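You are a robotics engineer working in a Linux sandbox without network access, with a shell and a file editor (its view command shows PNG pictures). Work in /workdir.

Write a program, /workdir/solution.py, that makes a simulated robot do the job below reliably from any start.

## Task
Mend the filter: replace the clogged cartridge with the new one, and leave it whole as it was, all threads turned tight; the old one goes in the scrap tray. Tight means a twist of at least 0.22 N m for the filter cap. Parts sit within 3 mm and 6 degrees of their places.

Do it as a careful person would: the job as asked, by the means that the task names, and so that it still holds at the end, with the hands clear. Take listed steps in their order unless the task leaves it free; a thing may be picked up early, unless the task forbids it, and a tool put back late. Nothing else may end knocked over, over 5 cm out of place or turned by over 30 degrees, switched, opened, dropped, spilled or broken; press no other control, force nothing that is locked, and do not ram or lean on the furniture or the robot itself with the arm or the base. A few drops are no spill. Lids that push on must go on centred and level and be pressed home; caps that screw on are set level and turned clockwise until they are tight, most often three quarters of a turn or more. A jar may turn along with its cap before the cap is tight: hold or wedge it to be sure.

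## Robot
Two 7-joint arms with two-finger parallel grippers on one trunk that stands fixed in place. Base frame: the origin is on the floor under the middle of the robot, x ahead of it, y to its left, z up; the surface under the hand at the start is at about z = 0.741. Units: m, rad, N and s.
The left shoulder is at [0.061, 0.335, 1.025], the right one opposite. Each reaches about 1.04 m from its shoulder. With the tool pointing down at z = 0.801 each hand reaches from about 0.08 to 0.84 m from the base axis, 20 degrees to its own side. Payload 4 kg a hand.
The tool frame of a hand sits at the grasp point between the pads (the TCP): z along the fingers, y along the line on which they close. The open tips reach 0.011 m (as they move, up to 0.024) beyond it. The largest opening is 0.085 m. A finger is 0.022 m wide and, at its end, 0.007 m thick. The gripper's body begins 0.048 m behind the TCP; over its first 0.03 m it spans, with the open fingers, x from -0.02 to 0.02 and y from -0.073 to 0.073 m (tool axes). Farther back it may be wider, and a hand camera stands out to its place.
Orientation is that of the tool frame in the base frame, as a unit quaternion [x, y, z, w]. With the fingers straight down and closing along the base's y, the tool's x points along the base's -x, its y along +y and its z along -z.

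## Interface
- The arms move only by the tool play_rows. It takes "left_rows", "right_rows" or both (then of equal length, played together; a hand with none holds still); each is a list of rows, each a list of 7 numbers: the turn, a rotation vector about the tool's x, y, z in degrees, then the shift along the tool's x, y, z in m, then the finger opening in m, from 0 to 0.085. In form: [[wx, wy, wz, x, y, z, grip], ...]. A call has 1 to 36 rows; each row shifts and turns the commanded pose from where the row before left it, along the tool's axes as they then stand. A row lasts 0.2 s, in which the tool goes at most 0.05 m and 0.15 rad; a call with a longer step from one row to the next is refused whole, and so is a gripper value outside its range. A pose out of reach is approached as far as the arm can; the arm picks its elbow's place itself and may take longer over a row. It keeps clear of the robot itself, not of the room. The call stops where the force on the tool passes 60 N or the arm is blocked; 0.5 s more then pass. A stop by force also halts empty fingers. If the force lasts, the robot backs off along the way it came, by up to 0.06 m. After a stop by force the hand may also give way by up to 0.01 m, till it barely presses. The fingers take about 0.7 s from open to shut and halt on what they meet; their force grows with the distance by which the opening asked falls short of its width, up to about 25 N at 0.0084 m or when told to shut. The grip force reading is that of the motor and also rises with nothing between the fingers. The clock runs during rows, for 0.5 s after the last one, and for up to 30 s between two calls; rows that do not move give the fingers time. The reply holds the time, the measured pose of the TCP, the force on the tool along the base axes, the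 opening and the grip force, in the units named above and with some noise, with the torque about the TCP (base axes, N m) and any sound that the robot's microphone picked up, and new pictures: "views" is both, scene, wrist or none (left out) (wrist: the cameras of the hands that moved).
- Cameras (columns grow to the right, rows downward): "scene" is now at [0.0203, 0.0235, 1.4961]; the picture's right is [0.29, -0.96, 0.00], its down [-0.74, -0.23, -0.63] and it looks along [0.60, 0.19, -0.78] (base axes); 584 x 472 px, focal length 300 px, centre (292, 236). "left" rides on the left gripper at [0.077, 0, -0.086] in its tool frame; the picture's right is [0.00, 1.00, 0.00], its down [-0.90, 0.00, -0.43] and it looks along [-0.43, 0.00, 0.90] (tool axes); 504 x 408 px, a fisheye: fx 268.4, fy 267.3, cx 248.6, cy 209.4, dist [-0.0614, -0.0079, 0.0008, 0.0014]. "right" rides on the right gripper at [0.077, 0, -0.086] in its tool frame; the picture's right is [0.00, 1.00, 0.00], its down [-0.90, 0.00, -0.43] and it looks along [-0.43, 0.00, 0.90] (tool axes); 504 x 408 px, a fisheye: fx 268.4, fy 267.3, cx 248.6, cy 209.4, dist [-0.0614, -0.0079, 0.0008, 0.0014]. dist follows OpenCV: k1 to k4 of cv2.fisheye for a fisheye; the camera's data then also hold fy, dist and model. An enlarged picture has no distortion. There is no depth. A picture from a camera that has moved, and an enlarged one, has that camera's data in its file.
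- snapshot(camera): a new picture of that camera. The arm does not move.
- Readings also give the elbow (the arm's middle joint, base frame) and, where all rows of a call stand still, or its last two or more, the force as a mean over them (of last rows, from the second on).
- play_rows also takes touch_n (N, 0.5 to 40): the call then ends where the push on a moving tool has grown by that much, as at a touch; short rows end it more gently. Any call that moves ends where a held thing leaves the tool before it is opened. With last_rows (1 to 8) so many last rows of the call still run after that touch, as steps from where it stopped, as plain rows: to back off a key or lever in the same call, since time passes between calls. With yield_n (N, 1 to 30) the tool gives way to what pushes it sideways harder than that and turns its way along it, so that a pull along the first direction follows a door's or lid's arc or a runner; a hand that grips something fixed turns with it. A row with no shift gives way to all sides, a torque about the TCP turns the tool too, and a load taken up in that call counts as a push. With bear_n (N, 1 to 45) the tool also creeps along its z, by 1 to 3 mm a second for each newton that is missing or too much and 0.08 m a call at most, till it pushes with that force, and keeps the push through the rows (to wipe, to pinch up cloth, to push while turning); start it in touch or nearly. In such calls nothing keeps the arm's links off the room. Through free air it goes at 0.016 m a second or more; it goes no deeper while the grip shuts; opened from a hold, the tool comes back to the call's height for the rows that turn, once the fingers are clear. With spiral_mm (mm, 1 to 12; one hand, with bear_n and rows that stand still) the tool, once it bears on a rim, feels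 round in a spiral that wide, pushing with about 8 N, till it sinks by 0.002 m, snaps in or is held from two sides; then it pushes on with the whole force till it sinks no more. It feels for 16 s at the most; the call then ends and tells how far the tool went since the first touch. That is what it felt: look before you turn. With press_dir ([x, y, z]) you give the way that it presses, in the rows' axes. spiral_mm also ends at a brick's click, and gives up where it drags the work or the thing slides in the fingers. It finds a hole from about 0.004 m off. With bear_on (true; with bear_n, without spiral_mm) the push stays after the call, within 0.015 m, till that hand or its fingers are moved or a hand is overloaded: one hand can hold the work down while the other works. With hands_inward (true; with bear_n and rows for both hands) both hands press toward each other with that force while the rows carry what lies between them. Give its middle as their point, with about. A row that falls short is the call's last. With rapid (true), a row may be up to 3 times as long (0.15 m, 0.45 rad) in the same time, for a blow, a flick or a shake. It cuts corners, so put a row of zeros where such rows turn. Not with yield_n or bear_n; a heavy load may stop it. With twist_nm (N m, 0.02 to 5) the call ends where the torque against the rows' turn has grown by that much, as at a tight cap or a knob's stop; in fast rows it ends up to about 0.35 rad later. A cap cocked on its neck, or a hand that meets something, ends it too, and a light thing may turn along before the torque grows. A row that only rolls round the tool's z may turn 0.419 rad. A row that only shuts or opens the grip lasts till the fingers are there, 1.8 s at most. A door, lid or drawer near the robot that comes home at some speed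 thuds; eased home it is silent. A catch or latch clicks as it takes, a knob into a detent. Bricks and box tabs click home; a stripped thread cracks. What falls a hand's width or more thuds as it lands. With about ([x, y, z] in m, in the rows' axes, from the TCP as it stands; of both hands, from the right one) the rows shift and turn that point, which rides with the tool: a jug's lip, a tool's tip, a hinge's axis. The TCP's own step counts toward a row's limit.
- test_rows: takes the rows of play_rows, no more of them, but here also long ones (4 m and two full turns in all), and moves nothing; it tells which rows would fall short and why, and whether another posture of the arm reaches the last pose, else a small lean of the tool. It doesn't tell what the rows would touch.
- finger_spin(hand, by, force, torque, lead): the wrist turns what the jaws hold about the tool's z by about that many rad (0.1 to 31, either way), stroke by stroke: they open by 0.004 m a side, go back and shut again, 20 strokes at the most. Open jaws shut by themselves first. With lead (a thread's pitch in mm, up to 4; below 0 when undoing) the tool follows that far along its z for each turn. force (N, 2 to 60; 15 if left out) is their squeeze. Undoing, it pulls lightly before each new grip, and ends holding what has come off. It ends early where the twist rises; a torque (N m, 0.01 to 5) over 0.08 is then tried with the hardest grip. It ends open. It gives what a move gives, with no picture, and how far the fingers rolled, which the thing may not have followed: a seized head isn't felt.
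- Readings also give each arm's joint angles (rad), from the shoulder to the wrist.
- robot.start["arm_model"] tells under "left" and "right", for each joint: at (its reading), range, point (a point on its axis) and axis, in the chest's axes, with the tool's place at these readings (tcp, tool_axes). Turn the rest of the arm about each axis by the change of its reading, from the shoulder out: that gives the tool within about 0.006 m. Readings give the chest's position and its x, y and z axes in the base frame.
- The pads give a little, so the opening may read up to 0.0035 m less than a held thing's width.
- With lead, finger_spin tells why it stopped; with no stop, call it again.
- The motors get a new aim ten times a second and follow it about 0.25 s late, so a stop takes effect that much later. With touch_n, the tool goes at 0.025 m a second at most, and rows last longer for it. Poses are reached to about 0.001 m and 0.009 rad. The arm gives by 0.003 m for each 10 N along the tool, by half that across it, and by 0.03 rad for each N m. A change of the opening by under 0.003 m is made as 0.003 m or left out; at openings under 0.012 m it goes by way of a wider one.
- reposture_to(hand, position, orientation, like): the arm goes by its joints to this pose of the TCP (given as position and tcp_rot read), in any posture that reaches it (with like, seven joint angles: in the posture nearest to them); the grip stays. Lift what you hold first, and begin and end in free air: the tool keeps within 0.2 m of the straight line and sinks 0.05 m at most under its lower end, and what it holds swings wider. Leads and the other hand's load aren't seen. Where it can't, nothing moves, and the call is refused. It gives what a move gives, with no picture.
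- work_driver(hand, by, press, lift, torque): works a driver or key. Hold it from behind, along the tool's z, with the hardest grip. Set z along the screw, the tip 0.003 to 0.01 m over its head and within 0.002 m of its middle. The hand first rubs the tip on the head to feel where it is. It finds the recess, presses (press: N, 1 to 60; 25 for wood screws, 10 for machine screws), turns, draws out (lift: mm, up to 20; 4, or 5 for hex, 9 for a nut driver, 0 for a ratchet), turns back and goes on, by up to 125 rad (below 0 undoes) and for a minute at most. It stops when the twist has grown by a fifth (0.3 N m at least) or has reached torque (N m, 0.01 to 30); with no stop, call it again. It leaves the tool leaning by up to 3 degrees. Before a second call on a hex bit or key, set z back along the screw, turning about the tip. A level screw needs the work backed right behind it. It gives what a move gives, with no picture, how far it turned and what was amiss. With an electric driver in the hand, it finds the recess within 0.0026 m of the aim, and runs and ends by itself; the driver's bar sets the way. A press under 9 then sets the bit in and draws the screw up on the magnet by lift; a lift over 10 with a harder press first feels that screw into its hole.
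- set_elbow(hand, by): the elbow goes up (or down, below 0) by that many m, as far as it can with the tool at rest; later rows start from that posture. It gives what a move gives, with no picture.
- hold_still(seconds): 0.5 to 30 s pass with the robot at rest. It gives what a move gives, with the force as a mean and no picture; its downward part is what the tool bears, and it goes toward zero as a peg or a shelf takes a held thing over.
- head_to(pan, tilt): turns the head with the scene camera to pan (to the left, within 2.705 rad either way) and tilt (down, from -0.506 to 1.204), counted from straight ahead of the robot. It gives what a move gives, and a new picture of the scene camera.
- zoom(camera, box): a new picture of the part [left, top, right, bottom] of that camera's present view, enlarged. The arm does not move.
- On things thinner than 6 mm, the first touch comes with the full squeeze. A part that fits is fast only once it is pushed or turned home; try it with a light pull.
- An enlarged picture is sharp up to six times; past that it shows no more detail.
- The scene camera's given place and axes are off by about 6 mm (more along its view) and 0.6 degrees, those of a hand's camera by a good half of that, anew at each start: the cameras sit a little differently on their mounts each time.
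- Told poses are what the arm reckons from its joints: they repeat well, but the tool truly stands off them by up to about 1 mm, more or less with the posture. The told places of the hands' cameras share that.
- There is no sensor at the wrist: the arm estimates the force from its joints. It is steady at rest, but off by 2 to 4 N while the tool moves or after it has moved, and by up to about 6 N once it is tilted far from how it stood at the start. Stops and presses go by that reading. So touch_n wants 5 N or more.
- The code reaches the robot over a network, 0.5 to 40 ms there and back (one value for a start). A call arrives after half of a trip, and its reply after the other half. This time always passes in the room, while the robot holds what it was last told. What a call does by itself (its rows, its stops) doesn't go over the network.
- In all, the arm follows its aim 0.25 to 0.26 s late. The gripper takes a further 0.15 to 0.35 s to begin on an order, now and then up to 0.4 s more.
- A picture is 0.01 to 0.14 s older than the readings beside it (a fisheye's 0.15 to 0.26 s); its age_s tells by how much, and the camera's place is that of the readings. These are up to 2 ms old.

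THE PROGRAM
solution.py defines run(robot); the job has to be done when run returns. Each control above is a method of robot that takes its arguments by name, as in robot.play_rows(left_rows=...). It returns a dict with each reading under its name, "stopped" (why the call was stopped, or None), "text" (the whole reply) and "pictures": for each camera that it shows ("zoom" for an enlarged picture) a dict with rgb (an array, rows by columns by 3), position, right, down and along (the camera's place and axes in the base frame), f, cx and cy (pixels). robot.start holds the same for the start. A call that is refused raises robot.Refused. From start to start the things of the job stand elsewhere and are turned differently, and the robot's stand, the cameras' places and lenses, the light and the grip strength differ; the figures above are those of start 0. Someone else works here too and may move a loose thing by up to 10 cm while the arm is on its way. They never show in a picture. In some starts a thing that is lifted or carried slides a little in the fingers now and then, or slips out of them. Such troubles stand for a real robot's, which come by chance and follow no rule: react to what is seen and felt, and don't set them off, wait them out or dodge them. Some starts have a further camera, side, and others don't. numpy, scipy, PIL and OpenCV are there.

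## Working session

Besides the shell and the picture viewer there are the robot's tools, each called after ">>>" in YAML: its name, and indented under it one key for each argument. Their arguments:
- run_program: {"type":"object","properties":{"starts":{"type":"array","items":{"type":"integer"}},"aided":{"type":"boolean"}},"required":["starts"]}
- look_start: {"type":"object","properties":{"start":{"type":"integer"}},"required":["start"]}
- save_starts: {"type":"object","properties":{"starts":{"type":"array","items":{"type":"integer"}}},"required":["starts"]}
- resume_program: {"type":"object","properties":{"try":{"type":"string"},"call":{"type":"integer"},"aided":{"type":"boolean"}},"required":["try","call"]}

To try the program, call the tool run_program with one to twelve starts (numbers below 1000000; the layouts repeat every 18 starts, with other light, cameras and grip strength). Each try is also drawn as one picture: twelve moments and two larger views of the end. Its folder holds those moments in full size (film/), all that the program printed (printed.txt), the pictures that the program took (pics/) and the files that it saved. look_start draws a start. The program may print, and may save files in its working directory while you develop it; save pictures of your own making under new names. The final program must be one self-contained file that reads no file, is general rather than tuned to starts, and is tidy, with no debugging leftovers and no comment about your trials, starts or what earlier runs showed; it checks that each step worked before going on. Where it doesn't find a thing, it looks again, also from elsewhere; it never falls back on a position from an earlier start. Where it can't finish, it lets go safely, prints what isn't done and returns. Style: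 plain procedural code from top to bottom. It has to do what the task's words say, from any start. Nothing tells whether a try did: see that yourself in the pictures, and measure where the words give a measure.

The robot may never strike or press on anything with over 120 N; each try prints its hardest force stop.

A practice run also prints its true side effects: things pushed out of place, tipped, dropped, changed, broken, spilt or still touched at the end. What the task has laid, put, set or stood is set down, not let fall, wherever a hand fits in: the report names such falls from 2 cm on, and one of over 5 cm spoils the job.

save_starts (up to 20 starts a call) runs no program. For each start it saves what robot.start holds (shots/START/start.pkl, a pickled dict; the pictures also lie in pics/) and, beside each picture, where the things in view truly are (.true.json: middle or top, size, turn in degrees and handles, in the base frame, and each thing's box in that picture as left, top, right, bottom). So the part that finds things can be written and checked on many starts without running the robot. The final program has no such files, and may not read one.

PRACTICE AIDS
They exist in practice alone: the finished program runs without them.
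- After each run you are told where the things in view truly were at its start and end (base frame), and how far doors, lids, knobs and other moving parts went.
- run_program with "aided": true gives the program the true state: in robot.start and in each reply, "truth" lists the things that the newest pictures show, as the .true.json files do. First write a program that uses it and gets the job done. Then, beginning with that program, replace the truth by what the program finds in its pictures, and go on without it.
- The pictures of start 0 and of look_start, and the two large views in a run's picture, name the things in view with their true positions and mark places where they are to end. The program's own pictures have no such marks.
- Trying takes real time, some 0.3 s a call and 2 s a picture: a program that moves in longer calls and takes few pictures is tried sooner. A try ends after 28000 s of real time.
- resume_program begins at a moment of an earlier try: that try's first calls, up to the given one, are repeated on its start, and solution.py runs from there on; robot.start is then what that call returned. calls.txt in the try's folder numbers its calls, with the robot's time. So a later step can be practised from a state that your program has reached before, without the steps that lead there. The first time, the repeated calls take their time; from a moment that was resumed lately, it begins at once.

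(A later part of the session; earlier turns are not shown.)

```bash
cd /workdir; ls dev; ls runs | tail -5; wc -l dev/p1.py dev/p2.py dev/p3.py; cat dev/p1.py
```

```text
base.py
cal.pkl
data.py
e1.py
e2.py
e3.py
e4.py
e5.py
e6.py
e7.py
ed.py
h_drop.py
h_hold.py
h_probe.py
hooks.py
mk.sh
p1.py
p2.py
p3.py
rings.pkl
sol.py
t1.py
t2.py
t3.py
t4.py
t5.py
t6.py
t7.py
t8.py
v1.py
012_start10
012_start11
013_start14
014_start20
014_start23
  202 dev/p1.py
  368 dev/p2.py
  428 dev/p3.py
  998 total
"""Replace the clogged cartridge of a filter.

One arm unscrews the cap, sets cap and bowl aside, stands the clogged cartridge
in the scrap tray, puts the new cartridge and the bowl on the seat and screws
the cap tight. Every part is a cylinder that is found by its outline and tint.
Lengths are in m, angles in degrees.
"""
from types import SimpleNamespace

import cv2
import numpy as np
from scipy.optimize import least_squares
from scipy.spatial.transform import Rotation

UP = np.array([0.0, 0.0, 1.0])
FLAT = np.array([1.0, 1.0, 0.0])

# Heights above the work board.
TRAY_FLOOR, TRAY_RIM = 0.004, 0.03
SEAT, ROD_TIP, CAP_TOP = 0.04, 0.135, 0.1445

ARM_REACH, WRIST_TO_TCP, FINGER_TIP = 0.733, 0.3095, 0.0234

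PITCH = 0.0015
THREAD_LENGTH = 0.0057
TIGHT_NM = 0.45

# Tints: ranges of blueness and greenness, both counted from the grey of the board.
BLUE = (0.25, 2.0, -0.25, 0.15)
GLASS = (0.025, 0.3, -0.01, 0.12)
BROWN = (-1.5, -0.3, -0.2, 0.09)
WHITE = (-0.3, -0.04, -0.04, 0.05)
BRASS = (-3.0, -0.5, 0.12, 1.0)
RED = (-3.0, -0.45, -1.5, -0.17)
GREY = (-0.05, 0.05, -0.03, 0.03)


class Trouble(Exception):
    """A step has not worked."""


def make_part(name, radius, length, rings, tint, **more):
    """Describe a part. A ring is (height above the middle, radius, the end it faces or 0)."""
    return SimpleNamespace(**{
        "name": name, "radius": radius, "length": length, "rings": rings, "tint": tint,
        "wall": (-length / 2, length / 2), "clear": False, "reversible": True,
        "grip_height": length / 2 - 0.015, "grip_depth": 0.0, "foot": 0.0, "centre": None, "axis": UP, **more})


def make_parts(s):
    cartridge = [(0.038, 0.02, 1), (0.038, 0.0066, 1), (-0.038, 0.02, -1), (-0.038, 0.0066, -1)]
    s.old = make_part("clogged cartridge", 0.02, 0.076, cartridge, BROWN)
    s.new = make_part("new cartridge", 0.02, 0.076, cartridge, WHITE)
    s.bowl = make_part("bowl", 0.028, 0.084, [(0.042 * end, radius, end) for radius in (0.0278, 0.025) for end in (1, -1)],
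                       GLASS, clear=True)
    s.cap = make_part("cap", 0.0285, 0.0255,
                      [(0.0127, 0.0272, 1), (-0.0067, 0.0282, -1), (-0.0127, 0.024, -1), (-0.0127, 0.004, -1)],
                      BLUE, wall=(-0.0067, 0.0104), reversible=False, grip_height=0.003, grip_depth=0.009,
                      foot=CAP_TOP + THREAD_LENGTH - SEAT - 0.0255)
    s.seat = make_part("filter seat", 0.036, 0.0,
                       [(0.0, 0.024, 1), (0.0, 0.0288, 1), (0.006, 0.0305, 1)] + 4 * [(ROD_TIP - SEAT, 0.004, 1)], BRASS)
    s.parts = [s.cap, s.bowl, s.old, s.new]


# ---------------------------------------------------------------- pictures

def unit(vectors):
    return vectors / (np.linalg.norm(vectors, axis=-1, keepdims=True) + 1e-12)


def circle(count):
    angles = np.linspace(0, 2 * np.pi, count, endpoint=False)
    return np.stack([np.cos(angles), np.sin(angles), 0 * angles], -1)


def grid(reach, step):
    steps = np.arange(-reach, reach, step)
    return np.dstack([*np.meshgrid(steps, steps), np.zeros((len(steps),) * 2)])


def make_view(picture, balance=1.0):
    """Hold a picture as blueness, greenness and brightness, with its camera."""
    red, green, blue = cv2.split(np.log(picture["rgb"] * np.float32(balance) + 10))
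    return SimpleNamespace(
        rgb=picture["rgb"], image=np.dstack([blue - red, green - (red + blue) / 2, (red + green + blue) / 3]),
        eye=np.array(picture["position"], float),
        axes=np.array([picture["right"], picture["down"], picture["along"]], float).T,
        focal=np.array([picture["f"], picture.get("fy", picture["f"])], float),
        middle=np.array([picture["cx"], picture["cy"]], float),
        fisheye=picture["dist"] if picture.get("model") == "fisheye" else None, edges={})


def remount(view, error):
    """The same view from a camera that is shifted and turned on its mount."""
    return SimpleNamespace(**{**vars(view), "eye": view.eye + view.axes @ error[:3],
                              "axes": view.axes @ Rotation.from_rotvec(error[3:6]).as_matrix()})


def project(view, points):
    local = (points - view.eye) @ view.axes
    if view.fisheye is None:
        scale = 1 / np.maximum(local[..., 2], 1e-3)
    else:
        off = np.hypot(local[..., 0], local[..., 1]) + 1e-9
        angle = np.minimum(np.arctan2(off, local[..., 2]), 1.6)
        scale = angle * np.polyval([*view.fisheye[::-1], 1], angle ** 2) / off
    return view.middle + view.focal * local[..., :2] * scale[..., None]


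def sample(image, pixels):
    return cv2.remap(image, pixels.astype(np.float32), None, cv2.INTER_LINEAR)


def tinted(view, tint):
    """1 where the picture has the tint, else 0."""
    blue, green, bright = cv2.split(cv2.GaussianBlur(view.image, (0, 0), 1.2))
    return ((tint[0] < blue) & (blue < tint[1]) & (tint[2] < green) & (green < tint[3])
            & (bright > 3)).astype(np.float32)


def contours(mask):
    mask = cv2.morphologyEx((mask > 0.5).astype(np.uint8), cv2.MORPH_OPEN, np.ones((3, 3)))
    return cv2.findContours(mask, cv2.RETR_EXTERNAL, cv2.CHAIN_APPROX_NONE)[0]


def edge_field(view, blur):
    """The direction of colour steps as a doubled angle; about 1 long on any clear edge."""
    if blur not in view.edges:
        image = cv2.GaussianBlur(view.image, (0, 0), blur) * np.float32([1.5, 1.5, 1.0]) * blur / 8
        dx, dy = cv2.Sobel(image, cv2.CV_32F, 1, 0), cv2.Sobel(image, cv2.CV_32F, 0, 1)
        xx, yy, xy = (dx * dx).sum(2), (dy * dy).sum(2), (dx * dy).sum(2)
        size = 2 * round(1.5 * blur) + 1
        peak = cv2.dilate(xx + yy, np.ones((size, size))) + 0.012 ** 2
        view.edges[blur] = np.dstack([(xx - yy) / peak, 2 * xy / peak])
    return view.edges[blur]


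def outline(part, centres, axes, eye, count):
    """The edges of a part in many poses, as lines of points, and which pieces are in sight."""
    height = ((eye - centres) * axes).sum(-1, keepdims=True)
    across = eye - centres - height * axes
    distance = np.linalg.norm(across, axis=-1, keepdims=True)
    near = unit(across)
    side = np.cross(axes, near)
    angles = np.linspace(-np.pi, np.pi, count + 1)
    ring = near[:, None] * np.cos(angles)[:, None] + side[:, None] * np.sin(angles)[:, None]
    wall_seen = np.cos(angles[1:] - np.pi / count) * distance > part.radius
    for level, radius, end in part.rings:
        seen = (end * (height - level) > 0) | (wall_seen & (radius > 0.9 * part.radius)) | part.clear
        yield (centres + level * axes)[:, None] + ring * radius / np.cos(np.pi / count), seen
    cosine = np.minimum(part.radius / (distance + 1e-9), 1)
    wall = centres[:, None] + axes[:, None] * np.linspace(*part.wall, count // 3 + 1)[:, None]
    for sign in (-1, 1):
        outward = near * cosine + sign * side * np.sqrt(1 - cosine ** 2)
        yield wall + part.radius * outward[:, None], cosine < 1


def match(views, part, centres, axes, grain):
    """How well the outline of each pose lies on edges of the pictures, from 0 to about 0.8."""
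    found = whole = 0.0
    for view in views:
        scale = view.focal[0] / np.linalg.norm(centres - view.eye, axis=-1)
        field = edge_field(view, max(1.2, round(float(np.median(scale) * grain) * 2) / 2))
        for points, seen in outline(part, centres, axes, view.eye, 18 if grain > 0.001 else 48):
            pixels = project(view, points)
            du, dv = np.moveaxis(np.diff(pixels, axis=1), -1, 0)
            length = np.hypot(du, dv) + 1e-9
            edge = sample(field, (pixels[:, 1:] + pixels[:, :-1]) / 2)
            along = (edge[..., 0] * (dv * dv - du * du) - edge[..., 1] * 2 * du * dv) / length
            found = found + (along * seen).sum(1) / scale
            whole = whole + (length * seen).sum(1) / scale
    return found / (whole + 0.03 * len(views))


def tint_share(views, part, centres, axes):
    """The share of each pose's surface that has the part's tint."""
    shares = []
    for view in views:
        side = unit(np.cross(axes, view.eye - centres)) * 0.7 * part.radius
        line = centres[:, None] + axes[:, None] * np.linspace(*part.wall, 4)[:, None]
        points = np.concatenate([line + side[:, None], line - side[:, None]], 1)
        shares.append(sample(tinted(view, part.tint), project(view, points)).mean(1))
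    return np.mean(shares, 0)


def refine(views, part, centres, axes, shifts, leans, grains):
    """Fit poses to the pictures by ever smaller random steps along the given free directions."""
    random = np.random.default_rng(0)
    centres, axes = np.atleast_2d(centres), np.atleast_2d(axes)
    shifts, leans = np.reshape(shifts, (-1, 3)), np.reshape(leans, (-1, 3))
    count = 60 * (len(shifts) + len(leans)) ** 2
    for grain in np.repeat(grains, 2):
        parent = random.integers(len(centres), size=count)
        shift = random.normal(0, 1.5 * grain, (count, len(shifts))) @ shifts
        lean = random.normal(0, 40 * grain, (count, len(leans))) @ leans
        centres = np.concatenate([centres, centres[parent] + shift])
        axes = np.concatenate([axes, unit(axes[parent] + lean)])
        scores = match(views, part, centres, axes, grain)
        best = np.argsort(-scores)[:count // 40]
        centres, axes = centres[best], axes[best]
    return centres[0], axes[0], scores.max()
```

```bash
cd /workdir; cat dev/p2.py
```

```text
def cap_hull(view, top):
    """How far the blue patch at the cap's top reaches in each direction of the picture."""
    spot = tuple(map(float, project(view, top)))
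    patches = [c for c in contours(tinted(view, (0.2, *BLUE[1:]))) if cv2.contourArea(c) > 1500]
    if not patches:
        raise Trouble("the cap is not in sight")
    patch = max(patches, key=lambda c: cv2.pointPolygonTest(cv2.convexHull(c), spot, True))
    return (patch[:, 0] @ circle(48).T[:2]).max(0) + 0.5


def hull_misfit(view, hull, top):
    """By how many mm an upright cap with its top at that place overshoots the hull."""
    rings = [top + circle(96) * radius - UP * depth for radius, depth in ((0.027, 0), (0.0288, 0.0024), (0.0288, 0.0195))]
    reach = (project(view, np.concatenate(rings)) @ circle(48).T[:2]).max(0)
    return (reach - hull) * 1000 * np.linalg.norm(top - view.eye) / view.focal[0]


def fit_cap_top(view, guess):
    hull = cap_hull(view, guess)
    fit = least_squares(lambda top: hull_misfit(view, hull, top), guess, loss="soft_l1", f_scale=0.3, x_scale=1e-3)
    if np.abs(fit.fun).mean() > 0.6:
        raise Trouble("the cap does not stand level")
    return fit.x


def find_rectangle(views, tint, middle, size):
    """The level rectangle of that tint which is nearest to the size: its centre, axes and half sides."""
    ground = middle + grid(0.4, 0.002)
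    mask = np.max([sample(tinted(view, tint), project(view, ground)) for view in views], 0)
    boxes = [cv2.minAreaRect(c) for c in contours(cv2.blur(mask, (5, 5)) - 0.3)]
    misfits = [np.abs(np.sort(box[1]) * 0.002 / size - 1).max() for box in boxes]
    if not boxes or min(misfits) > 0.2:
        return None
    centre, sides, angle = boxes[np.argmin(misfits)]
    quarters = round(angle / 90)
    return SimpleNamespace(centre=ground[round(centre[1]), round(centre[0])], half=np.roll(sides, quarters) * 0.001,
                           axes=Rotation.from_euler("z", angle - 90 * quarters, degrees=True).as_matrix())


# ---------------------------------------------------------------- the arm

def bearing(vector):
    return np.degrees(np.arctan2(vector[1], vector[0]))


def outward(s, place):
    """The heading at which the wrist is in the middle of its range."""
    return bearing(place - s.shoulder)


def roll_of(s, place, heading):
    return (heading - outward(s, place) + 180) % 360 - 180


def tool_axes(heading, tilt, lean=0.0):
    """The tool frame with its camera toward the heading and the fingers tilted that way from straight down."""
    return Rotation.from_euler("ZYX", [heading, -tilt, lean], degrees=True).as_matrix() * [1, -1, -1]


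def reading(s, name):
    return np.array(s.reply[f"{s.hand}_{name}"], float)


def pose(s):
    """The tool's place, heading, tilt and lean."""
    axes = Rotation.from_quat(reading(s, "tcp_rot")).as_matrix() * [1, -1, -1]
    heading, pitch, lean = Rotation.from_matrix(axes).as_euler("ZYX", degrees=True)
    return reading(s, "position"), heading, -pitch, lean


def headroom(s, place, heading, tilt):
    """How much higher the arm could hold the tool there; below zero it is out of reach."""
    wrist = place - WRIST_TO_TCP * tool_axes(heading, tilt)[:, 2] - s.shoulder
    spare = ARM_REACH ** 2 - wrist[0] ** 2 - wrist[1] ** 2
    return np.sqrt(spare) - wrist[2] if spare > min(wrist[2], 0) ** 2 else -1.0


def rows_between(s, start, place, heading, tilt, step=0.03, turn=7.0):
    """Rows along a straight line, each making up for the rounding of those before it."""
    first = np.array([outward(s, start[0]) + roll_of(s, start[0], start[1]), *start[2:]])
    change = np.array([outward(s, place) + roll_of(s, place, heading), tilt, 0.0]) - first
    count = int(max(np.linalg.norm(place - start[0]) / step, np.linalg.norm(change) / turn)) + 1
    here, axes, rows = start[0], tool_axes(*first), []
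    for share in np.arange(1, count + 1) / count:
        shift = np.round((start[0] + share * (place - start[0]) - here) @ axes, 4)
        spin = np.round(Rotation.from_matrix(axes.T @ tool_axes(*first + share * change)).as_rotvec(degrees=True), 1)
        here, axes = here + axes @ shift, axes @ Rotation.from_rotvec(spin, degrees=True).as_matrix()
        rows.append([*spin, *shift])
    return rows


def play(s, rows, **options):
    """Play rows at the present opening; tell whether the touch or twist asked for ended them."""
    for first in range(0, len(rows), 36):
        chunk = [[*map(float, row), s.opening] for row in rows[first:first + 36]]
        s.reply = s.robot.play_rows(**{s.hand + "_rows": chunk}, **options)
        stopped = s.reply["stopped"]
        if s.load and ("left the tool" in str(stopped) or reading(s, "grip_width") < s.load.radius):
            lost, s.load = s.load, None
            lost.centre, lost.axis = on_filter(s, lost), UP
            raise Trouble(f"the {lost.name} slipped out of the fingers")
        if stopped and "asked" not in stopped:
            raise Trouble(stopped)
        if stopped:
            return True
    return False


def wait(s, rows=2, **options):
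    play(s, np.zeros((rows, 6)), **options)


def set_fingers(s, opening):
    s.opening = float(opening)
    wait(s)


def move(s, place, heading, tilt, step=0.03, **options):
    """Go straight to a pose; tell whether a touch ended the move."""
    if play(s, rows_between(s, pose(s), place, heading, tilt, step), **options):
        return True
    here, *angles = pose(s)
    if np.linalg.norm(here - place) > 0.005 or np.abs(tool_axes(*angles) - tool_axes(heading, tilt)).max() > 0.06:
        raise Trouble("the arm did not get to its place")
    return False


def shift(s, rise, step=0.015, **options):
    """Move the commanded pose straight up, or down, by that much."""
    count = int(abs(rise) / step) + 1
    return play(s, [[0, 0, 0, *(tool_axes(*pose(s)[1:])[2] * rise / count)]] * count, **options)


def overhead(s, place, heading, tilt):
    """The point over a place at which the hand and its load clear the filter."""
    height = s.board + ROD_TIP + (s.load.length + 0.022 if s.load else 0.045)
    return place + UP * max(min(height - place[2], headroom(s, place, heading, tilt)), 0)


def rise(s):
    here, heading, tilt, _ = pose(s)
    above = overhead(s, here, heading, tilt)
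    if above[2] > here[2] + 0.003:
        move(s, above, heading, tilt, 0.015)


def travel(s, place, heading, tilt):
    """Go up, across and down to a pose."""
    step = 0.02 if s.load else 0.04
    rise(s)
    above = overhead(s, place, heading, tilt)
    move(s, above, heading, tilt, step)
    if above[2] > place[2]:
        move(s, place, heading, tilt, 0.02)


def can_reach(s, place, heading, tilt):
    above = overhead(s, place, heading, tilt)
    rows = (rows_between(s, pose(s), above, heading, tilt, 0.08, 15.0)
            + rows_between(s, (above, heading, tilt, 0.0), place, heading, tilt, 0.08))
    reply = s.robot.test_rows(**{s.hand + "_rows": [[*map(float, row), s.opening] for row in rows]})
    return "every row is in reach" in reply["text"]


def take_posture(s):
    """Bring the elbow up and the wrist to the middle of its range, well above the work."""
    here = reading(s, "position")
    place = s.shoulder + 0.42 * unit((here - s.shoulder) * FLAT) + UP * 0.05
    heading = outward(s, place)
    s.reply = s.robot.reposture_to(
        hand=s.hand, position=place.tolist(), orientation=Rotation.from_matrix(tool_axes(heading, 0)).as_quat().tolist(),
        like=[float(-np.sign(s.shoulder[1]) * np.radians(heading)), 0.3, 0.0, 1.4, 0.0, 1.44, 0.0])


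# ---------------------------------------------------------------- finding things

def on_filter(s, part):
    """Where the middle of a part is when it has been set on the filter."""
    return s.seat.centre + UP * (part.foot + part.length / 2)


def hand_view(s, picture):
    return remount(make_view(picture, s.balance), s.mount_error)


def look(s):
    wait(s, views="wrist")
    pictures = s.reply["pictures"] if s.hand in s.reply["pictures"] else s.robot.snapshot(camera=s.hand)["pictures"]
    return hand_view(s, pictures[s.hand])


def zoom(s, camera, view, point, reach):
    """An enlarged picture of what lies within reach of a point."""
    half = min(reach * view.focal[0] / np.linalg.norm(point - view.eye), 190)
    u, v = np.clip(project(view, point), half, np.array(view.image.shape[1::-1]) - half)
    return s.robot.zoom(camera=camera, box=[int(u - half), int(v - half), int(u + half), int(v + half)])["pictures"]["zoom"]


def look_closely(s, point, reach=0.06):
    return hand_view(s, zoom(s, s.hand, look(s), point, reach))


def stand_over(s, point, height, back):
    """Hold the hand at a height above the board, set back from a point so that the camera is over it."""
    inward = unit((s.shoulder - point) * FLAT)
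    place = point * FLAT + UP * (s.board + height) + back * inward
    tilt, s.opening = (pose(s)[2], 0.0) if s.load else (20, 0.085)
    while headroom(s, place, outward(s, place), tilt) < 0.02:
        place = place + 0.01 * inward
    travel(s, place, outward(s, place), tilt)


def survey(s, point, offsets):
    """Pictures from high up of the places at these offsets from a point."""
    views = []
    for offset in offsets:
        stray = s.random.uniform(-1, 1, 3) * min(s.doubt * 0.001, 0.04)
        stand_over(s, point + [*offset, 0] + stray, 0.25, 0.07)
        views.append(look(s))
    return views


def spot_filter(s):
    """Places of blue caps over brass that the head camera shows, the nearest first."""
    view = make_view(s.robot.head_to(pan=s.pan, tilt=0.95)["pictures"]["scene"])
    level = s.board + CAP_TOP - 0.01
    view = make_view(zoom(s, "scene", view, view.eye + view.axes[:, 2], 0.5))
    brass = tinted(view, (-3.0, -0.7, 0.1, 1.0))
    places = []
    for patch in contours(tinted(view, BLUE)):
        left, top, width, height = cv2.boundingRect(patch)
        ray = view.axes @ [*(np.array([left + width / 2, top + height / 2]) - view.middle) / view.focal, 1]
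        depth = (level - view.eye[2]) / ray[2]
        place = view.eye + depth * ray
        body = place + circle(24) * 0.036 + UP * (s.board + SEAT - 0.005 - level)
        if 0.04 < width * depth / view.focal[0] < 0.08 and sample(brass, project(view, body[None])).mean() > 0.25:
            places.append(place + UP * 0.01)
    return sorted(places, key=lambda place: place[0])


def guess_poses(s, views, part):
    """The poses of a part, anywhere on or around the board, that fit the pictures best."""
    random = np.random.default_rng(0)
    count = 400000
    axes = unit(random.normal(size=(count, 3)))
    axes[::4] = UP
    axes[1::4] = unit(axes[1::4] * FLAT)
    axes[2::16] = -UP
    centres = s.plate.centre + (random.uniform(-1, 1, (count, 3)) * [*(s.plate.half + 0.12), 0]) @ s.plate.axes.T
    centres[::5] = s.seat.centre + random.uniform([-0.05, -0.05, -0.02], [0.05, 0.05, 0.1], (count // 5, 3))
    centres[:, 2] += part.length / 2 * np.abs(axes[:, 2]) + part.radius * np.hypot(axes[:, 0], axes[:, 1])
    keep = (centres - s.plate.centre) @ s.plate.axes[:, 0] < s.plate.half[0]
    votes = [sample(cv2.blur(tinted(view, part.tint), (21, 21)), project(view, centres.reshape(400, -1, 3))) for view in views]
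    keep &= (np.mean(votes, 0).ravel() > 0.3) | (part.clear & (np.arange(count) % 25 == 0))
    centres, axes = centres[keep][:30000], axes[keep][:30000]
    if not len(centres):
        return []
    scores = match(views, part, centres, axes, 0.003) * (0.3 + tint_share(views, part, centres, axes))
    guesses = []
    while len(guesses) < 4 and scores.max() > 0.05:
        close = np.linalg.norm(centres - centres[scores.argmax()], axis=1) < 0.03
        best = np.argsort(-scores * close)[:min(12, close.sum())]
        centre, axis, score = refine(views, part, centres[best], axes[best], np.eye(3), np.eye(3), [0.003, 0.0015])
        guesses.append((score * (0.3 + tint_share(views, part, centre[None], axis[None])[0]), centre, axis))
        scores[close] = 0
    return [guess[1:] for guess in sorted(guesses, key=lambda guess: -guess[0]) if guess[0] > 0.12]


def end_match(views, part, centre, axis, end):
    """How well the rings of one end of a part alone fit the pictures."""
    alone = SimpleNamespace(**{**vars(part), "rings": [ring for ring in part.rings if ring[2] == end], "wall": (0, 0)})
    return match(views, alone, centre[None], axis[None], 0.0003)[0]


def hover(s, top):
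    """Bring the camera over a point, with the open fingers clear above it."""
    place = top + UP * 0.05
    heading = outward(s, place)
    tilt = next((tilt for tilt in (15, 25, 35) if headroom(s, place, heading, tilt) > 0.03), 45)
    s.opening = 0.085
    travel(s, place, heading, tilt)


def fit_upright(s, view, part):
    """Measure a part that stands near its last known place; tell whether it is there."""
    if part is s.cap:
        try:
            centre = fit_cap_top(view, part.centre + UP * part.length / 2) - UP * part.length / 2
        except Trouble:
            return False
    else:
        seeds = part.centre + grid(0.016, 0.0006).reshape(-1, 3)
        centre = seeds[match([view], part, seeds, np.tile(UP, (len(seeds), 1)), 0.0005).argmax()]
        shifts = [[1, 0, 0], [0, 1, 0]] + ([] if part is s.seat else [2 * unit(centre - view.eye)])
        centre = refine([view], part, centre, UP, shifts, [], [0.0005, 0.00025])[0]
        if end_match([view], part, centre, UP, 1) < 0.27:
            return False
        if part.tint in (BROWN, WHITE) and tint_share([view], part, centre[None], UP[None])[0] < 0.4:
            return False
    part.centre, part.axis = centre, UP
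    return True


def inspect_upright(s, part):
    hover(s, part.centre + UP * part.length / 2)
    return fit_upright(s, look_closely(s, part.centre + UP * part.length / 4), part)


def inspect_all_round(s, part, centre, axis):
    """Measure a part in any pose from three sides; tell whether it is there."""
    views = []
    for offset in circle(3) * 0.065:
        stand_over(s, centre + offset, max(0.18, centre[2] - s.board + 0.09), 0.055)
        views.append(look_closely(s, centre, 0.075))
    centre, axis, score = refine(views, part, [centre, centre], [axis, -axis], np.eye(3), np.eye(3), [0.003, 0.002, 0.001, 0.0005])
    if score < 0.25:
        return False
    if part.reversible and axis[2] < 0:
        axis = -axis
    part.centre, part.axis = centre, UP if axis[2] > 0.995 else axis
    return True


def follow_filter(s, views):
    """Notice if the filter's body has been pushed elsewhere."""
    body = find_rectangle(views, BRASS, s.seat.centre - UP * 0.01, (0.08, 0.14))
    if body and np.linalg.norm((body.centre - s.seat.centre) * FLAT) > 0.014:
        s.seat.centre = body.centre + UP * 0.01


def locate(s, part):
    """Measure where a part is: first at its last known place, then all over the board."""
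    if part.centre is not None and part.axis is UP and inspect_upright(s, part):
        return
    if part.centre is not None and part.axis is not UP and inspect_all_round(s, part, part.centre, part.axis):
        return
    part.centre = None
    for offsets in ([(0.0, 0.11), (-0.12, 0.0), (0.0, -0.11)], [(-0.12, -0.2), (0.07, 0.0), (-0.12, 0.2)]):
        views = survey(s, s.seat.centre, offsets)
        follow_filter(s, views)
        if any(inspect_all_round(s, part, *guess) for guess in guess_poses(s, views, part)):
            return
    raise Trouble(f"the {part.name} is nowhere to be seen")


def locate_seat(s):
    """Measure the filter's axis by its gasket, and return the picture."""
    for _ in range(2):
        hover(s, s.seat.centre + UP * (ROD_TIP - SEAT - 0.005))
        view = look_closely(s, s.seat.centre + UP * 0.05)
        if fit_upright(s, view, s.seat):
            return view
        follow_filter(s, survey(s, s.seat.centre, [(-0.04, 0.05), (0.02, -0.05)]))
    raise Trouble("the filter's seat is nowhere to be seen")


def locate_tray(s):
    """Measure the scrap tray: first at its last known place, then from all round the filter."""
    level = s.seat.centre + UP * (TRAY_RIM - SEAT)
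    points = [s.tray.centre] if s.tray else []
    for point in points + [level + [x, y, 0] for x, y in ((0, -0.15), (-0.1, -0.2), (-0.12, 0), (0, 0.15))]:
        tray = find_rectangle(survey(s, point, [(0, 0)]), RED, level, (0.095, 0.115))
        if tray:
            s.tray = tray
            return
    raise Trouble("the scrap tray is nowhere to be seen")
```

```bash
cd /workdir; cat dev/p3.py
```

```text
# ---------------------------------------------------------------- room to work

def outside(excess):
    """The distance from a box, below zero within it, from how far a point passes each pair of its sides."""
    return np.linalg.norm(np.maximum(excess, 0), axis=-1) + np.minimum(excess.max(-1), 0)


def gaps(s, points, part):
    """The distance from each point to the nearest thing on the board, other than this part."""
    height = points[:, 2] - s.board
    body = np.abs((points - s.seat.centre) @ s.plate.axes + UP * SEAT)
    tray = outside(np.abs((points - s.tray.centre) @ s.tray.axes[:, :2]) - s.tray.half)
    ahead = (points - s.plate.centre) @ s.plate.axes[:, 0]
    distances = [outside(body - half) for half in ((0.036, 0.046, 0.046), (0.015, 0.07, 0.036), (0.005, 0.005, ROD_TIP))]
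    distances.append(outside(np.stack([np.abs(tray) - 0.003, height - TRAY_RIM], -1)))
    distances.append(0.9 * (s.plate.half[0] - ahead) + 0.4 * height)
    for other in s.parts:
        if other is not part and other.centre is not None:
            along = (points - other.centre) @ other.axis
            across = np.linalg.norm(np.cross(points - other.centre, other.axis), axis=-1)
            distances.append(outside(np.stack([across - other.radius, np.abs(along) - other.length / 2], -1)))
    return np.min(distances, 0)


def opening_for(part):
    return 2 * part.radius + 0.02


def hand_gap(s, part, place, heading, tilt):
    """The room round the hand, taken as a set of balls, when it is opened for this part."""
    half = opening_for(part) / 2
    finger = [(0.006, half + 0.004, 0.012, 0.006), (-0.006, half + 0.004, 0.012, 0.006), (0, half + 0.006, -0.008, 0.011),
              (0, half + 0.012, -0.03, 0.015), (0, 0.052, -0.062, 0.021)]
    balls = np.array(finger + [(x, -y, z, radius) for x, y, z, radius in finger]
                     + [(0, 0, -0.075, 0.027), (0, 0, -0.125, 0.045), (0, 0, -0.19, 0.048), (0, 0, -0.26, 0.048),
                        (0.08, 0, -0.1, 0.028)])
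    points = place + balls[:, :3] @ tool_axes(heading, tilt).T
    return (gaps(s, points, part) - balls[:, 3]).min()


def choose(s, part, options):
    """Of (cost, place, heading, tilt), the cheapest pose that leaves the hand room and is in reach."""
    ranked = []
    for cost, place, heading, tilt in options:
        roll = abs(roll_of(s, place, heading))
        if roll < 150 and place[2] + headroom(s, place, heading, tilt) > s.board + ROD_TIP + part.length:
            cramped = max(0.008 - hand_gap(s, part, place, heading, tilt), 0)
            ranked.append((cost + roll / 10 + cramped * 8000 + s.doubt * s.random.random(), place, heading, tilt))
    for option in sorted(ranked, key=lambda option: option[0])[:40]:
        if can_reach(s, *option[1:]):
            return option[1:]
    raise Trouble(f"the hand finds no way to handle the {part.name}")


def free_spots(s, part):
    """Places on the board with room all round, the best first."""
    local = grid(0.2, 0.01).reshape(-1, 3)
    spots = s.plate.centre + local @ s.plate.axes.T
    margin = (s.plate.half - np.abs(local[:, :2])).min(1)
    merit = (np.minimum(gaps(s, spots + UP * 0.015, part), 0.08) + 0.6 * np.minimum(margin, 0.08)
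             - 0.1 * np.linalg.norm(spots - s.seat.centre, axis=1) - 0.05 * np.linalg.norm(spots - s.shoulder, axis=1))
    merit[margin < 0.04] = -1
    for _ in range(3):
        best = spots[merit.argmax()]
        merit[np.linalg.norm(spots - best, axis=1) < 0.05] = -1
        yield best


# ---------------------------------------------------------------- handling parts

def slant_in_hand(part, axis, heading, tilt):
    """The tilt of the tool at which a part that is gripped this way stands upright."""
    x, _, z = axis @ tool_axes(heading, tilt)
    slant = np.degrees(np.arctan2(x, -z))
    return (slant + 90) % 180 - 90 if part.reversible else slant


def can_stand(slant):
    return -38 < slant < 58


def note_load(s, part):
    """Check that the fingers have the part, and note how it sits between them."""
    if abs(reading(s, "grip_width") - 2 * part.radius) > 0.005:
        part.centre = None
        raise Trouble(f"the fingers did not get hold of the {part.name}")
    here, heading, tilt, _ = pose(s)
    s.offset = (part.centre - here) @ tool_axes(heading, tilt) * [1, 0, 1]
    s.slant = slant_in_hand(part, part.axis, heading, tilt)
    s.load = part


def pick(s, part):
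    """Find a part and close the fingers across it."""
    locate(s, part)
    if abs(part.axis[2]) > 0.98:
        headings = outward(s, part.centre) + np.arange(-120, 121, 15)
    else:
        headings = bearing(part.axis) + np.array([0, 180])
    options = []
    for heading in headings:
        for tilt in range(-35, 56, 5):
            fingers = tool_axes(heading, tilt)[:, 2]
            place = part.centre - part.axis * part.grip_height * (part.axis @ fingers) - fingers * part.grip_depth
            lowest = part.centre[2] - part.length / 2 * abs(part.axis[2]) - part.radius * np.hypot(*part.axis[:2])
            place[2] = max(place[2], lowest + 0.002 - 0.021 * fingers[2] + 0.011 * np.hypot(*fingers[:2]))
            slant = slant_in_hand(part, part.axis, heading, tilt)
            if can_stand(slant) or can_stand(slant - 90 * np.sign(slant)):
                options.append((abs(slant - 15) / 2 + 20 * (not can_stand(slant)), place, heading, tilt))
    place, heading, tilt = choose(s, part, options)
    s.opening = opening_for(part)
    travel(s, place + UP * 0.055, heading, tilt)
    if move(s, place, heading, tilt, 0.005, touch_n=8):
        shift(s, 0.003)
        if reading(s, "position")[2] > place[2] + 0.007:
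            raise Trouble(f"the hand met something on its way to the {part.name}")
    set_fingers(s, 0)
    note_load(s, part)


def lower(s, place, heading, tilt):
    """Lower the hand until something bears it; return how far above the place that is."""
    for _ in range(6):
        if not move(s, place - UP * 0.03, heading, tilt, 0.003, touch_n=6):
            break
        touched = reading(s, "position")[2]
        shift(s, -0.002)
        pressed = reading(s, "position")[2]
        if touched - pressed < 0.001:
            shift(s, 0.0025)
            return pressed - place[2]
    return reading(s, "position")[2] - place[2]


def let_go(s):
    part, s.load = s.load, None
    here, heading, tilt, _ = pose(s)
    part.centre = here + tool_axes(heading, tilt) @ s.offset
    part.axis = UP if abs(tilt - s.slant) < 10 else -tool_axes(heading, tilt - s.slant)[:, 2]
    set_fingers(s, opening_for(part))
    rise(s)


def put(s, spots, entry=0.0):
    """Set the load down on one of the spots, upright if the grip allows; entry is the height of what it must pass."""
    part = s.load
    upright = can_stand(s.slant)
    tilt = s.slant if upright else s.slant - 90 * np.sign(s.slant)
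    options = []
    for rank, spot in enumerate(spots):
        centre = spot + UP * (part.length / 2 if upright else part.radius)
        for heading in outward(s, spot) + np.arange(-135, 136, 15):
            crosswise = 0 if upright else abs(tool_axes(heading, 0)[:, 0] @ s.tray.axes[:, s.tray.half.argmin()])
            options.append((10 * rank + 20 * crosswise, centre - tool_axes(heading, tilt) @ s.offset, heading, tilt))
    rise(s)
    place, heading, tilt = choose(s, part, options)
    travel(s, place + UP * (entry + 0.018), heading, tilt)
    if not -0.027 < lower(s, place, heading, tilt) < 0.018:
        raise Trouble(f"the {part.name} does not go down in its place")
    let_go(s)


def calm_down(s, trouble):
    """After a step that has not worked, set down what is held and get the hand clear."""
    print("Trying again:", trouble)
    s.doubt += 10
    wait(s, 8)
    if s.load:
        put(s, free_spots(s, s.load))
    set_fingers(s, max(s.opening, 0.075))
    rise(s)
    take_posture(s)


def persist(s, step, *arguments):
    """Do a step, and again if it has not worked."""
    s.doubt = 0
    failure = None
    for _ in range(7):
        try:
            if failure:
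                calm_down(s, failure)
            return step(s, *arguments)
        except (Trouble, s.robot.Refused) as trouble:
            failure = trouble
    raise Trouble(str(failure))


# ---------------------------------------------------------------- the cap's thread

def grip_cap(s, roll):
    """Close the fingers on the cap, upright on the filter's axis, with the wrist rolled that far."""
    place = s.seat.centre + UP * (CAP_TOP - SEAT + 0.0025)
    heading = outward(s, place) + roll
    here, present, _, _ = pose(s)
    set_fingers(s, 0.074)
    if np.linalg.norm(here - place) < 0.01:
        play(s, [[0, 0, (roll_of(s, here, present) - roll) / 10, 0, 0, 0]] * 10)
        move(s, place, heading, 0)
    else:
        travel(s, place + UP * 0.024, heading, 0)
        if move(s, place, heading, 0, 0.005, touch_n=8):
            raise Trouble("the hand met something on its way to the cap")
    set_fingers(s, 0)
    if abs(reading(s, "grip_width") - 2 * s.cap.radius) > 0.004:
        raise Trouble("the fingers did not get hold of the cap")


def thread_rows(angle, step):
    """Rows that turn the cap clockwise by an angle and follow its thread."""
    angles = np.linspace(0, angle, int(np.ceil(abs(angle) / step)) + 1)
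    return [[0, 0, turn, 0, 0, lead] for turn, lead in zip(np.diff(angles), np.diff(np.round(angles / 360 * PITCH, 4)))]


def unscrew(s):
    """Turn the cap back until a light pull lifts it, and keep hold of it."""
    locate(s, s.cap)
    s.seat.centre = s.cap.centre * FLAT + UP * (s.board + SEAT)
    for _ in range(16):
        grip_cap(s, -90)
        play(s, thread_rows(-180, 20))
        height = reading(s, "position")[2]
        shift(s, 0.0028)
        if reading(s, "position")[2] - height > 0.0015 and not shift(s, 0.008, 0.002, touch_n=6):
            s.cap.centre = reading(s, "position") + UP * (THREAD_LENGTH - 0.0025 - s.cap.length / 2)
            s.screwed = False
            note_load(s, s.cap)
            return
    raise Trouble("the cap does not come off")


def twist(s, count=3):
    """The torque about the upright at rest, as a mean of a few readings."""
    total = 0.0
    for _ in range(count):
        wait(s, 1)
        total += reading(s, "torque")[2]
    return total / count


def feels_tight(s, idle):
    """Turn on in small steps; tell whether the twist gets to tight, or stays near it as the pads slip."""
    twists = []
    for _ in range(10):
        play(s, thread_rows(2, 2))
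        twists.append(twist(s) - idle)
        if twists[-1] > TIGHT_NM:
            return True
    return np.mean(twists[-4:]) > 0.75 * TIGHT_NM


def screw_on(s):
    idle = twist(s, 6)
    for _ in range(16):
        grip_cap(s, 90)
        s.screwed = True
        if play(s, thread_rows(180, 5), twist_nm=0.3) and feels_tight(s, idle):
            set_fingers(s, 0.074)
            return
    raise Trouble("the cap does not get tight")


def touch_cap(s, top):
    """Feel the height of the cap's top with the shut fingers."""
    heading = pose(s)[1]
    move(s, top + UP * min(0.033, headroom(s, top, heading, 0)), heading, 0)
    set_fingers(s, 0)
    height = lower(s, top + UP * FINGER_TIP, heading, 0)
    shift(s, 0.008)
    if abs(height) > 0.02:
        raise Trouble("the fingers did not find the cap")
    return top[2] + height


# ---------------------------------------------------------------- the steps of the job

def clear_view(s):
    """Move both hands out to their sides."""
    for s.hand, side in (("left", 1), ("right", -1)):
        s.shoulder = np.array([0.06, 0.33 * side, 1.025])
        here, heading, tilt, _ = pose(s)
        count = 10
        step = (np.array([0.33, 0.48 * side, 1.08]) - here) @ tool_axes(heading, tilt) / count
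        play(s, [[0, 0, 0, *step]] * count)


def find_filter(s):
    """Find the closed filter, choose the hand that is nearer to it and take the board's grey as neutral."""
    for s.pan in (0.0, 0.4, -0.4):
        for top in spot_filter(s):
            if s.seat.centre is None:
                s.hand, side = ("left", 1) if top[1] > -0.03 else ("right", -1)
                s.shoulder = np.array([0.06, 0.33 * side, 1.025])
                take_posture(s)
            s.seat.centre = top - UP * (CAP_TOP - SEAT)
            view = survey(s, top, [(0, 0)])[0]
            ground = top - UP * CAP_TOP + np.array([circle(90) * radius for radius in (0.1, 0.12, 0.14)])
            colours = sample(cv2.blur(view.rgb + np.float32(1), (5, 5)), project(view, ground)) + 1e-3
            s.balance = np.median(colours.mean(2, keepdims=True) / colours, (0, 1))
            try:
                top = fit_cap_top(hand_view(s, zoom(s, s.hand, view, top, 0.065)), top)
            except Trouble:
                continue
            if abs(top[2] - s.board - CAP_TOP) < 0.035:
                return gauge_filter(s, top)
    raise Trouble("the filter is nowhere to be seen")


def gauge_filter(s, top):
    """View the cap from four sides and touch it: that gives its axis, the board's height and the camera's mounting."""
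    heading = outward(s, top)
    views = []
    for height, roll, tilt in ((0.1, 0, 20), (0.03, 90, 0), (0.03, 0, 0), (0.03, -90, 0)):
        move(s, top + UP * min(height, headroom(s, top, heading, tilt)), heading + roll, tilt)
        views.append(remount(look_closely(s, top - UP * 0.005, 0.05), -s.mount_error))
    hulls = [cap_hull(view, top) for view in views]
    level = touch_cap(s, top)

    def misfit(x):
        return np.concatenate([hull_misfit(remount(view, x), hull, np.array([x[6], x[7], level]))
                               for view, hull in zip(views, hulls)] + [x[:3] * 200, x[3:6] * 100])

    fit = least_squares(misfit, [0] * 6 + [*top[:2]], loss="soft_l1", f_scale=0.3, x_scale=1e-3)
    if np.abs(fit.fun).mean() > 0.4:
        raise Trouble("the views of the cap do not agree")
    s.mount_error = fit.x[:6]
    s.board = level - CAP_TOP
    s.seat.centre = np.array([*fit.x[6:], s.board + SEAT])
    for part in (s.old, s.bowl, s.cap):
        part.centre = on_filter(s, part)


def map_board(s):
    """Find the work board, the scrap tray and the new cartridge."""
    locate_tray(s)
    views = survey(s, s.seat.centre, [(-0.04, -0.08), (-0.1, 0.05), (0.0, 0.14)])
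    s.plate = find_rectangle(views, GREY, s.seat.centre - UP * SEAT, (0.335, 0.42))
    if not s.plate:
        raise Trouble("the work board is nowhere to be seen")
    guesses = guess_poses(s, views, s.new)
    if not guesses:
        raise Trouble("the new cartridge is nowhere to be seen")
    s.new.centre = guesses[0][0] * FLAT + UP * (s.board + s.new.length / 2)


def set_aside(s, part):
    """Stand a part on a free spot of the board."""
    for _ in range(4):
        if part is s.cap and s.screwed:
            unscrew(s)
        else:
            pick(s, part)
        put(s, free_spots(s, part))
        if part.axis is UP:
            return
    raise Trouble(f"the {part.name} does not stand upright")


def scrap(s, part):
    pick(s, part)
    locate_tray(s)
    put(s, [s.tray.centre + UP * (TRAY_FLOOR - TRAY_RIM)], TRAY_RIM)
    locate(s, part)
    locate_tray(s)
    if (np.abs((part.centre - s.tray.centre) @ s.tray.axes) > [*(s.tray.half - 0.015), 0.02]).any():
        raise Trouble(f"the {part.name} is not in the tray")


def install(s, part):
    """Lower a part over the filter's rod and see that it sits home."""
    if s.doubt or part is s.new:
        locate_seat(s)
    for _ in range(4):
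        pick(s, part)
        if part.axis is UP and 5 < s.slant < 30:
            break
        put(s, free_spots(s, part))
    else:
        raise Trouble(f"the {part.name} does not stand upright")
    put(s, [s.seat.centre + UP * part.foot], ROD_TIP - SEAT - part.foot)
    part.centre = on_filter(s, part)
    if not (inspect_upright(s, part) if part is s.cap else fit_upright(s, locate_seat(s), part)):
        raise Trouble(f"the {part.name} is not on the filter")
    if (np.abs(part.centre - on_filter(s, part)) > [0.0025, 0.0025, 0.004]).any():
        raise Trouble(f"the {part.name} does not sit home")


def close_filter(s):
    if s.screwed:
        set_aside(s, s.cap)
    install(s, s.cap)
    screw_on(s)
    top = s.seat.centre + UP * (CAP_TOP - SEAT)
    if abs(touch_cap(s, top) - top[2]) > 0.0015:
        raise Trouble("the cap is tight but not home")


def stand_clear(s):
    """Set down whatever is still held where the hand is, and take the hand away."""
    if s.load:
        here, heading, tilt, _ = pose(s)
        lower(s, here * FLAT + UP * (s.board + 0.04), heading, tilt)
        let_go(s)
    set_fingers(s, 0.08)
    rise(s)
    take_posture(s)


def run(robot):
    s = SimpleNamespace(robot=robot, reply=robot.start, opening=0.085, load=None, screwed=True, board=0.75,
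                        mount_error=np.zeros(6), balance=1.0, tray=None, random=np.random.default_rng(0))
    make_parts(s)
    steps = [("clear the view", clear_view), ("find the filter", find_filter), ("find the other things", map_board),
             ("take the cap off", set_aside, s.cap), ("take the bowl off", set_aside, s.bowl),
             ("put the clogged cartridge in the tray", scrap, s.old), ("put the new cartridge in", install, s.new),
             ("put the bowl back", install, s.bowl), ("screw the cap tight", close_filter)]
    try:
        while steps:
            persist(s, *steps[0][1:])
            steps.pop(0)
        print("The filter is mended.")
    except Trouble as trouble:
        print(f"Stopped because {trouble}. Not done:", ", ".join(step[0] for step in steps))
    try:
        persist(s, stand_clear)
    except Trouble as trouble:
        print(f"The hand is not clear because {trouble}.")
```

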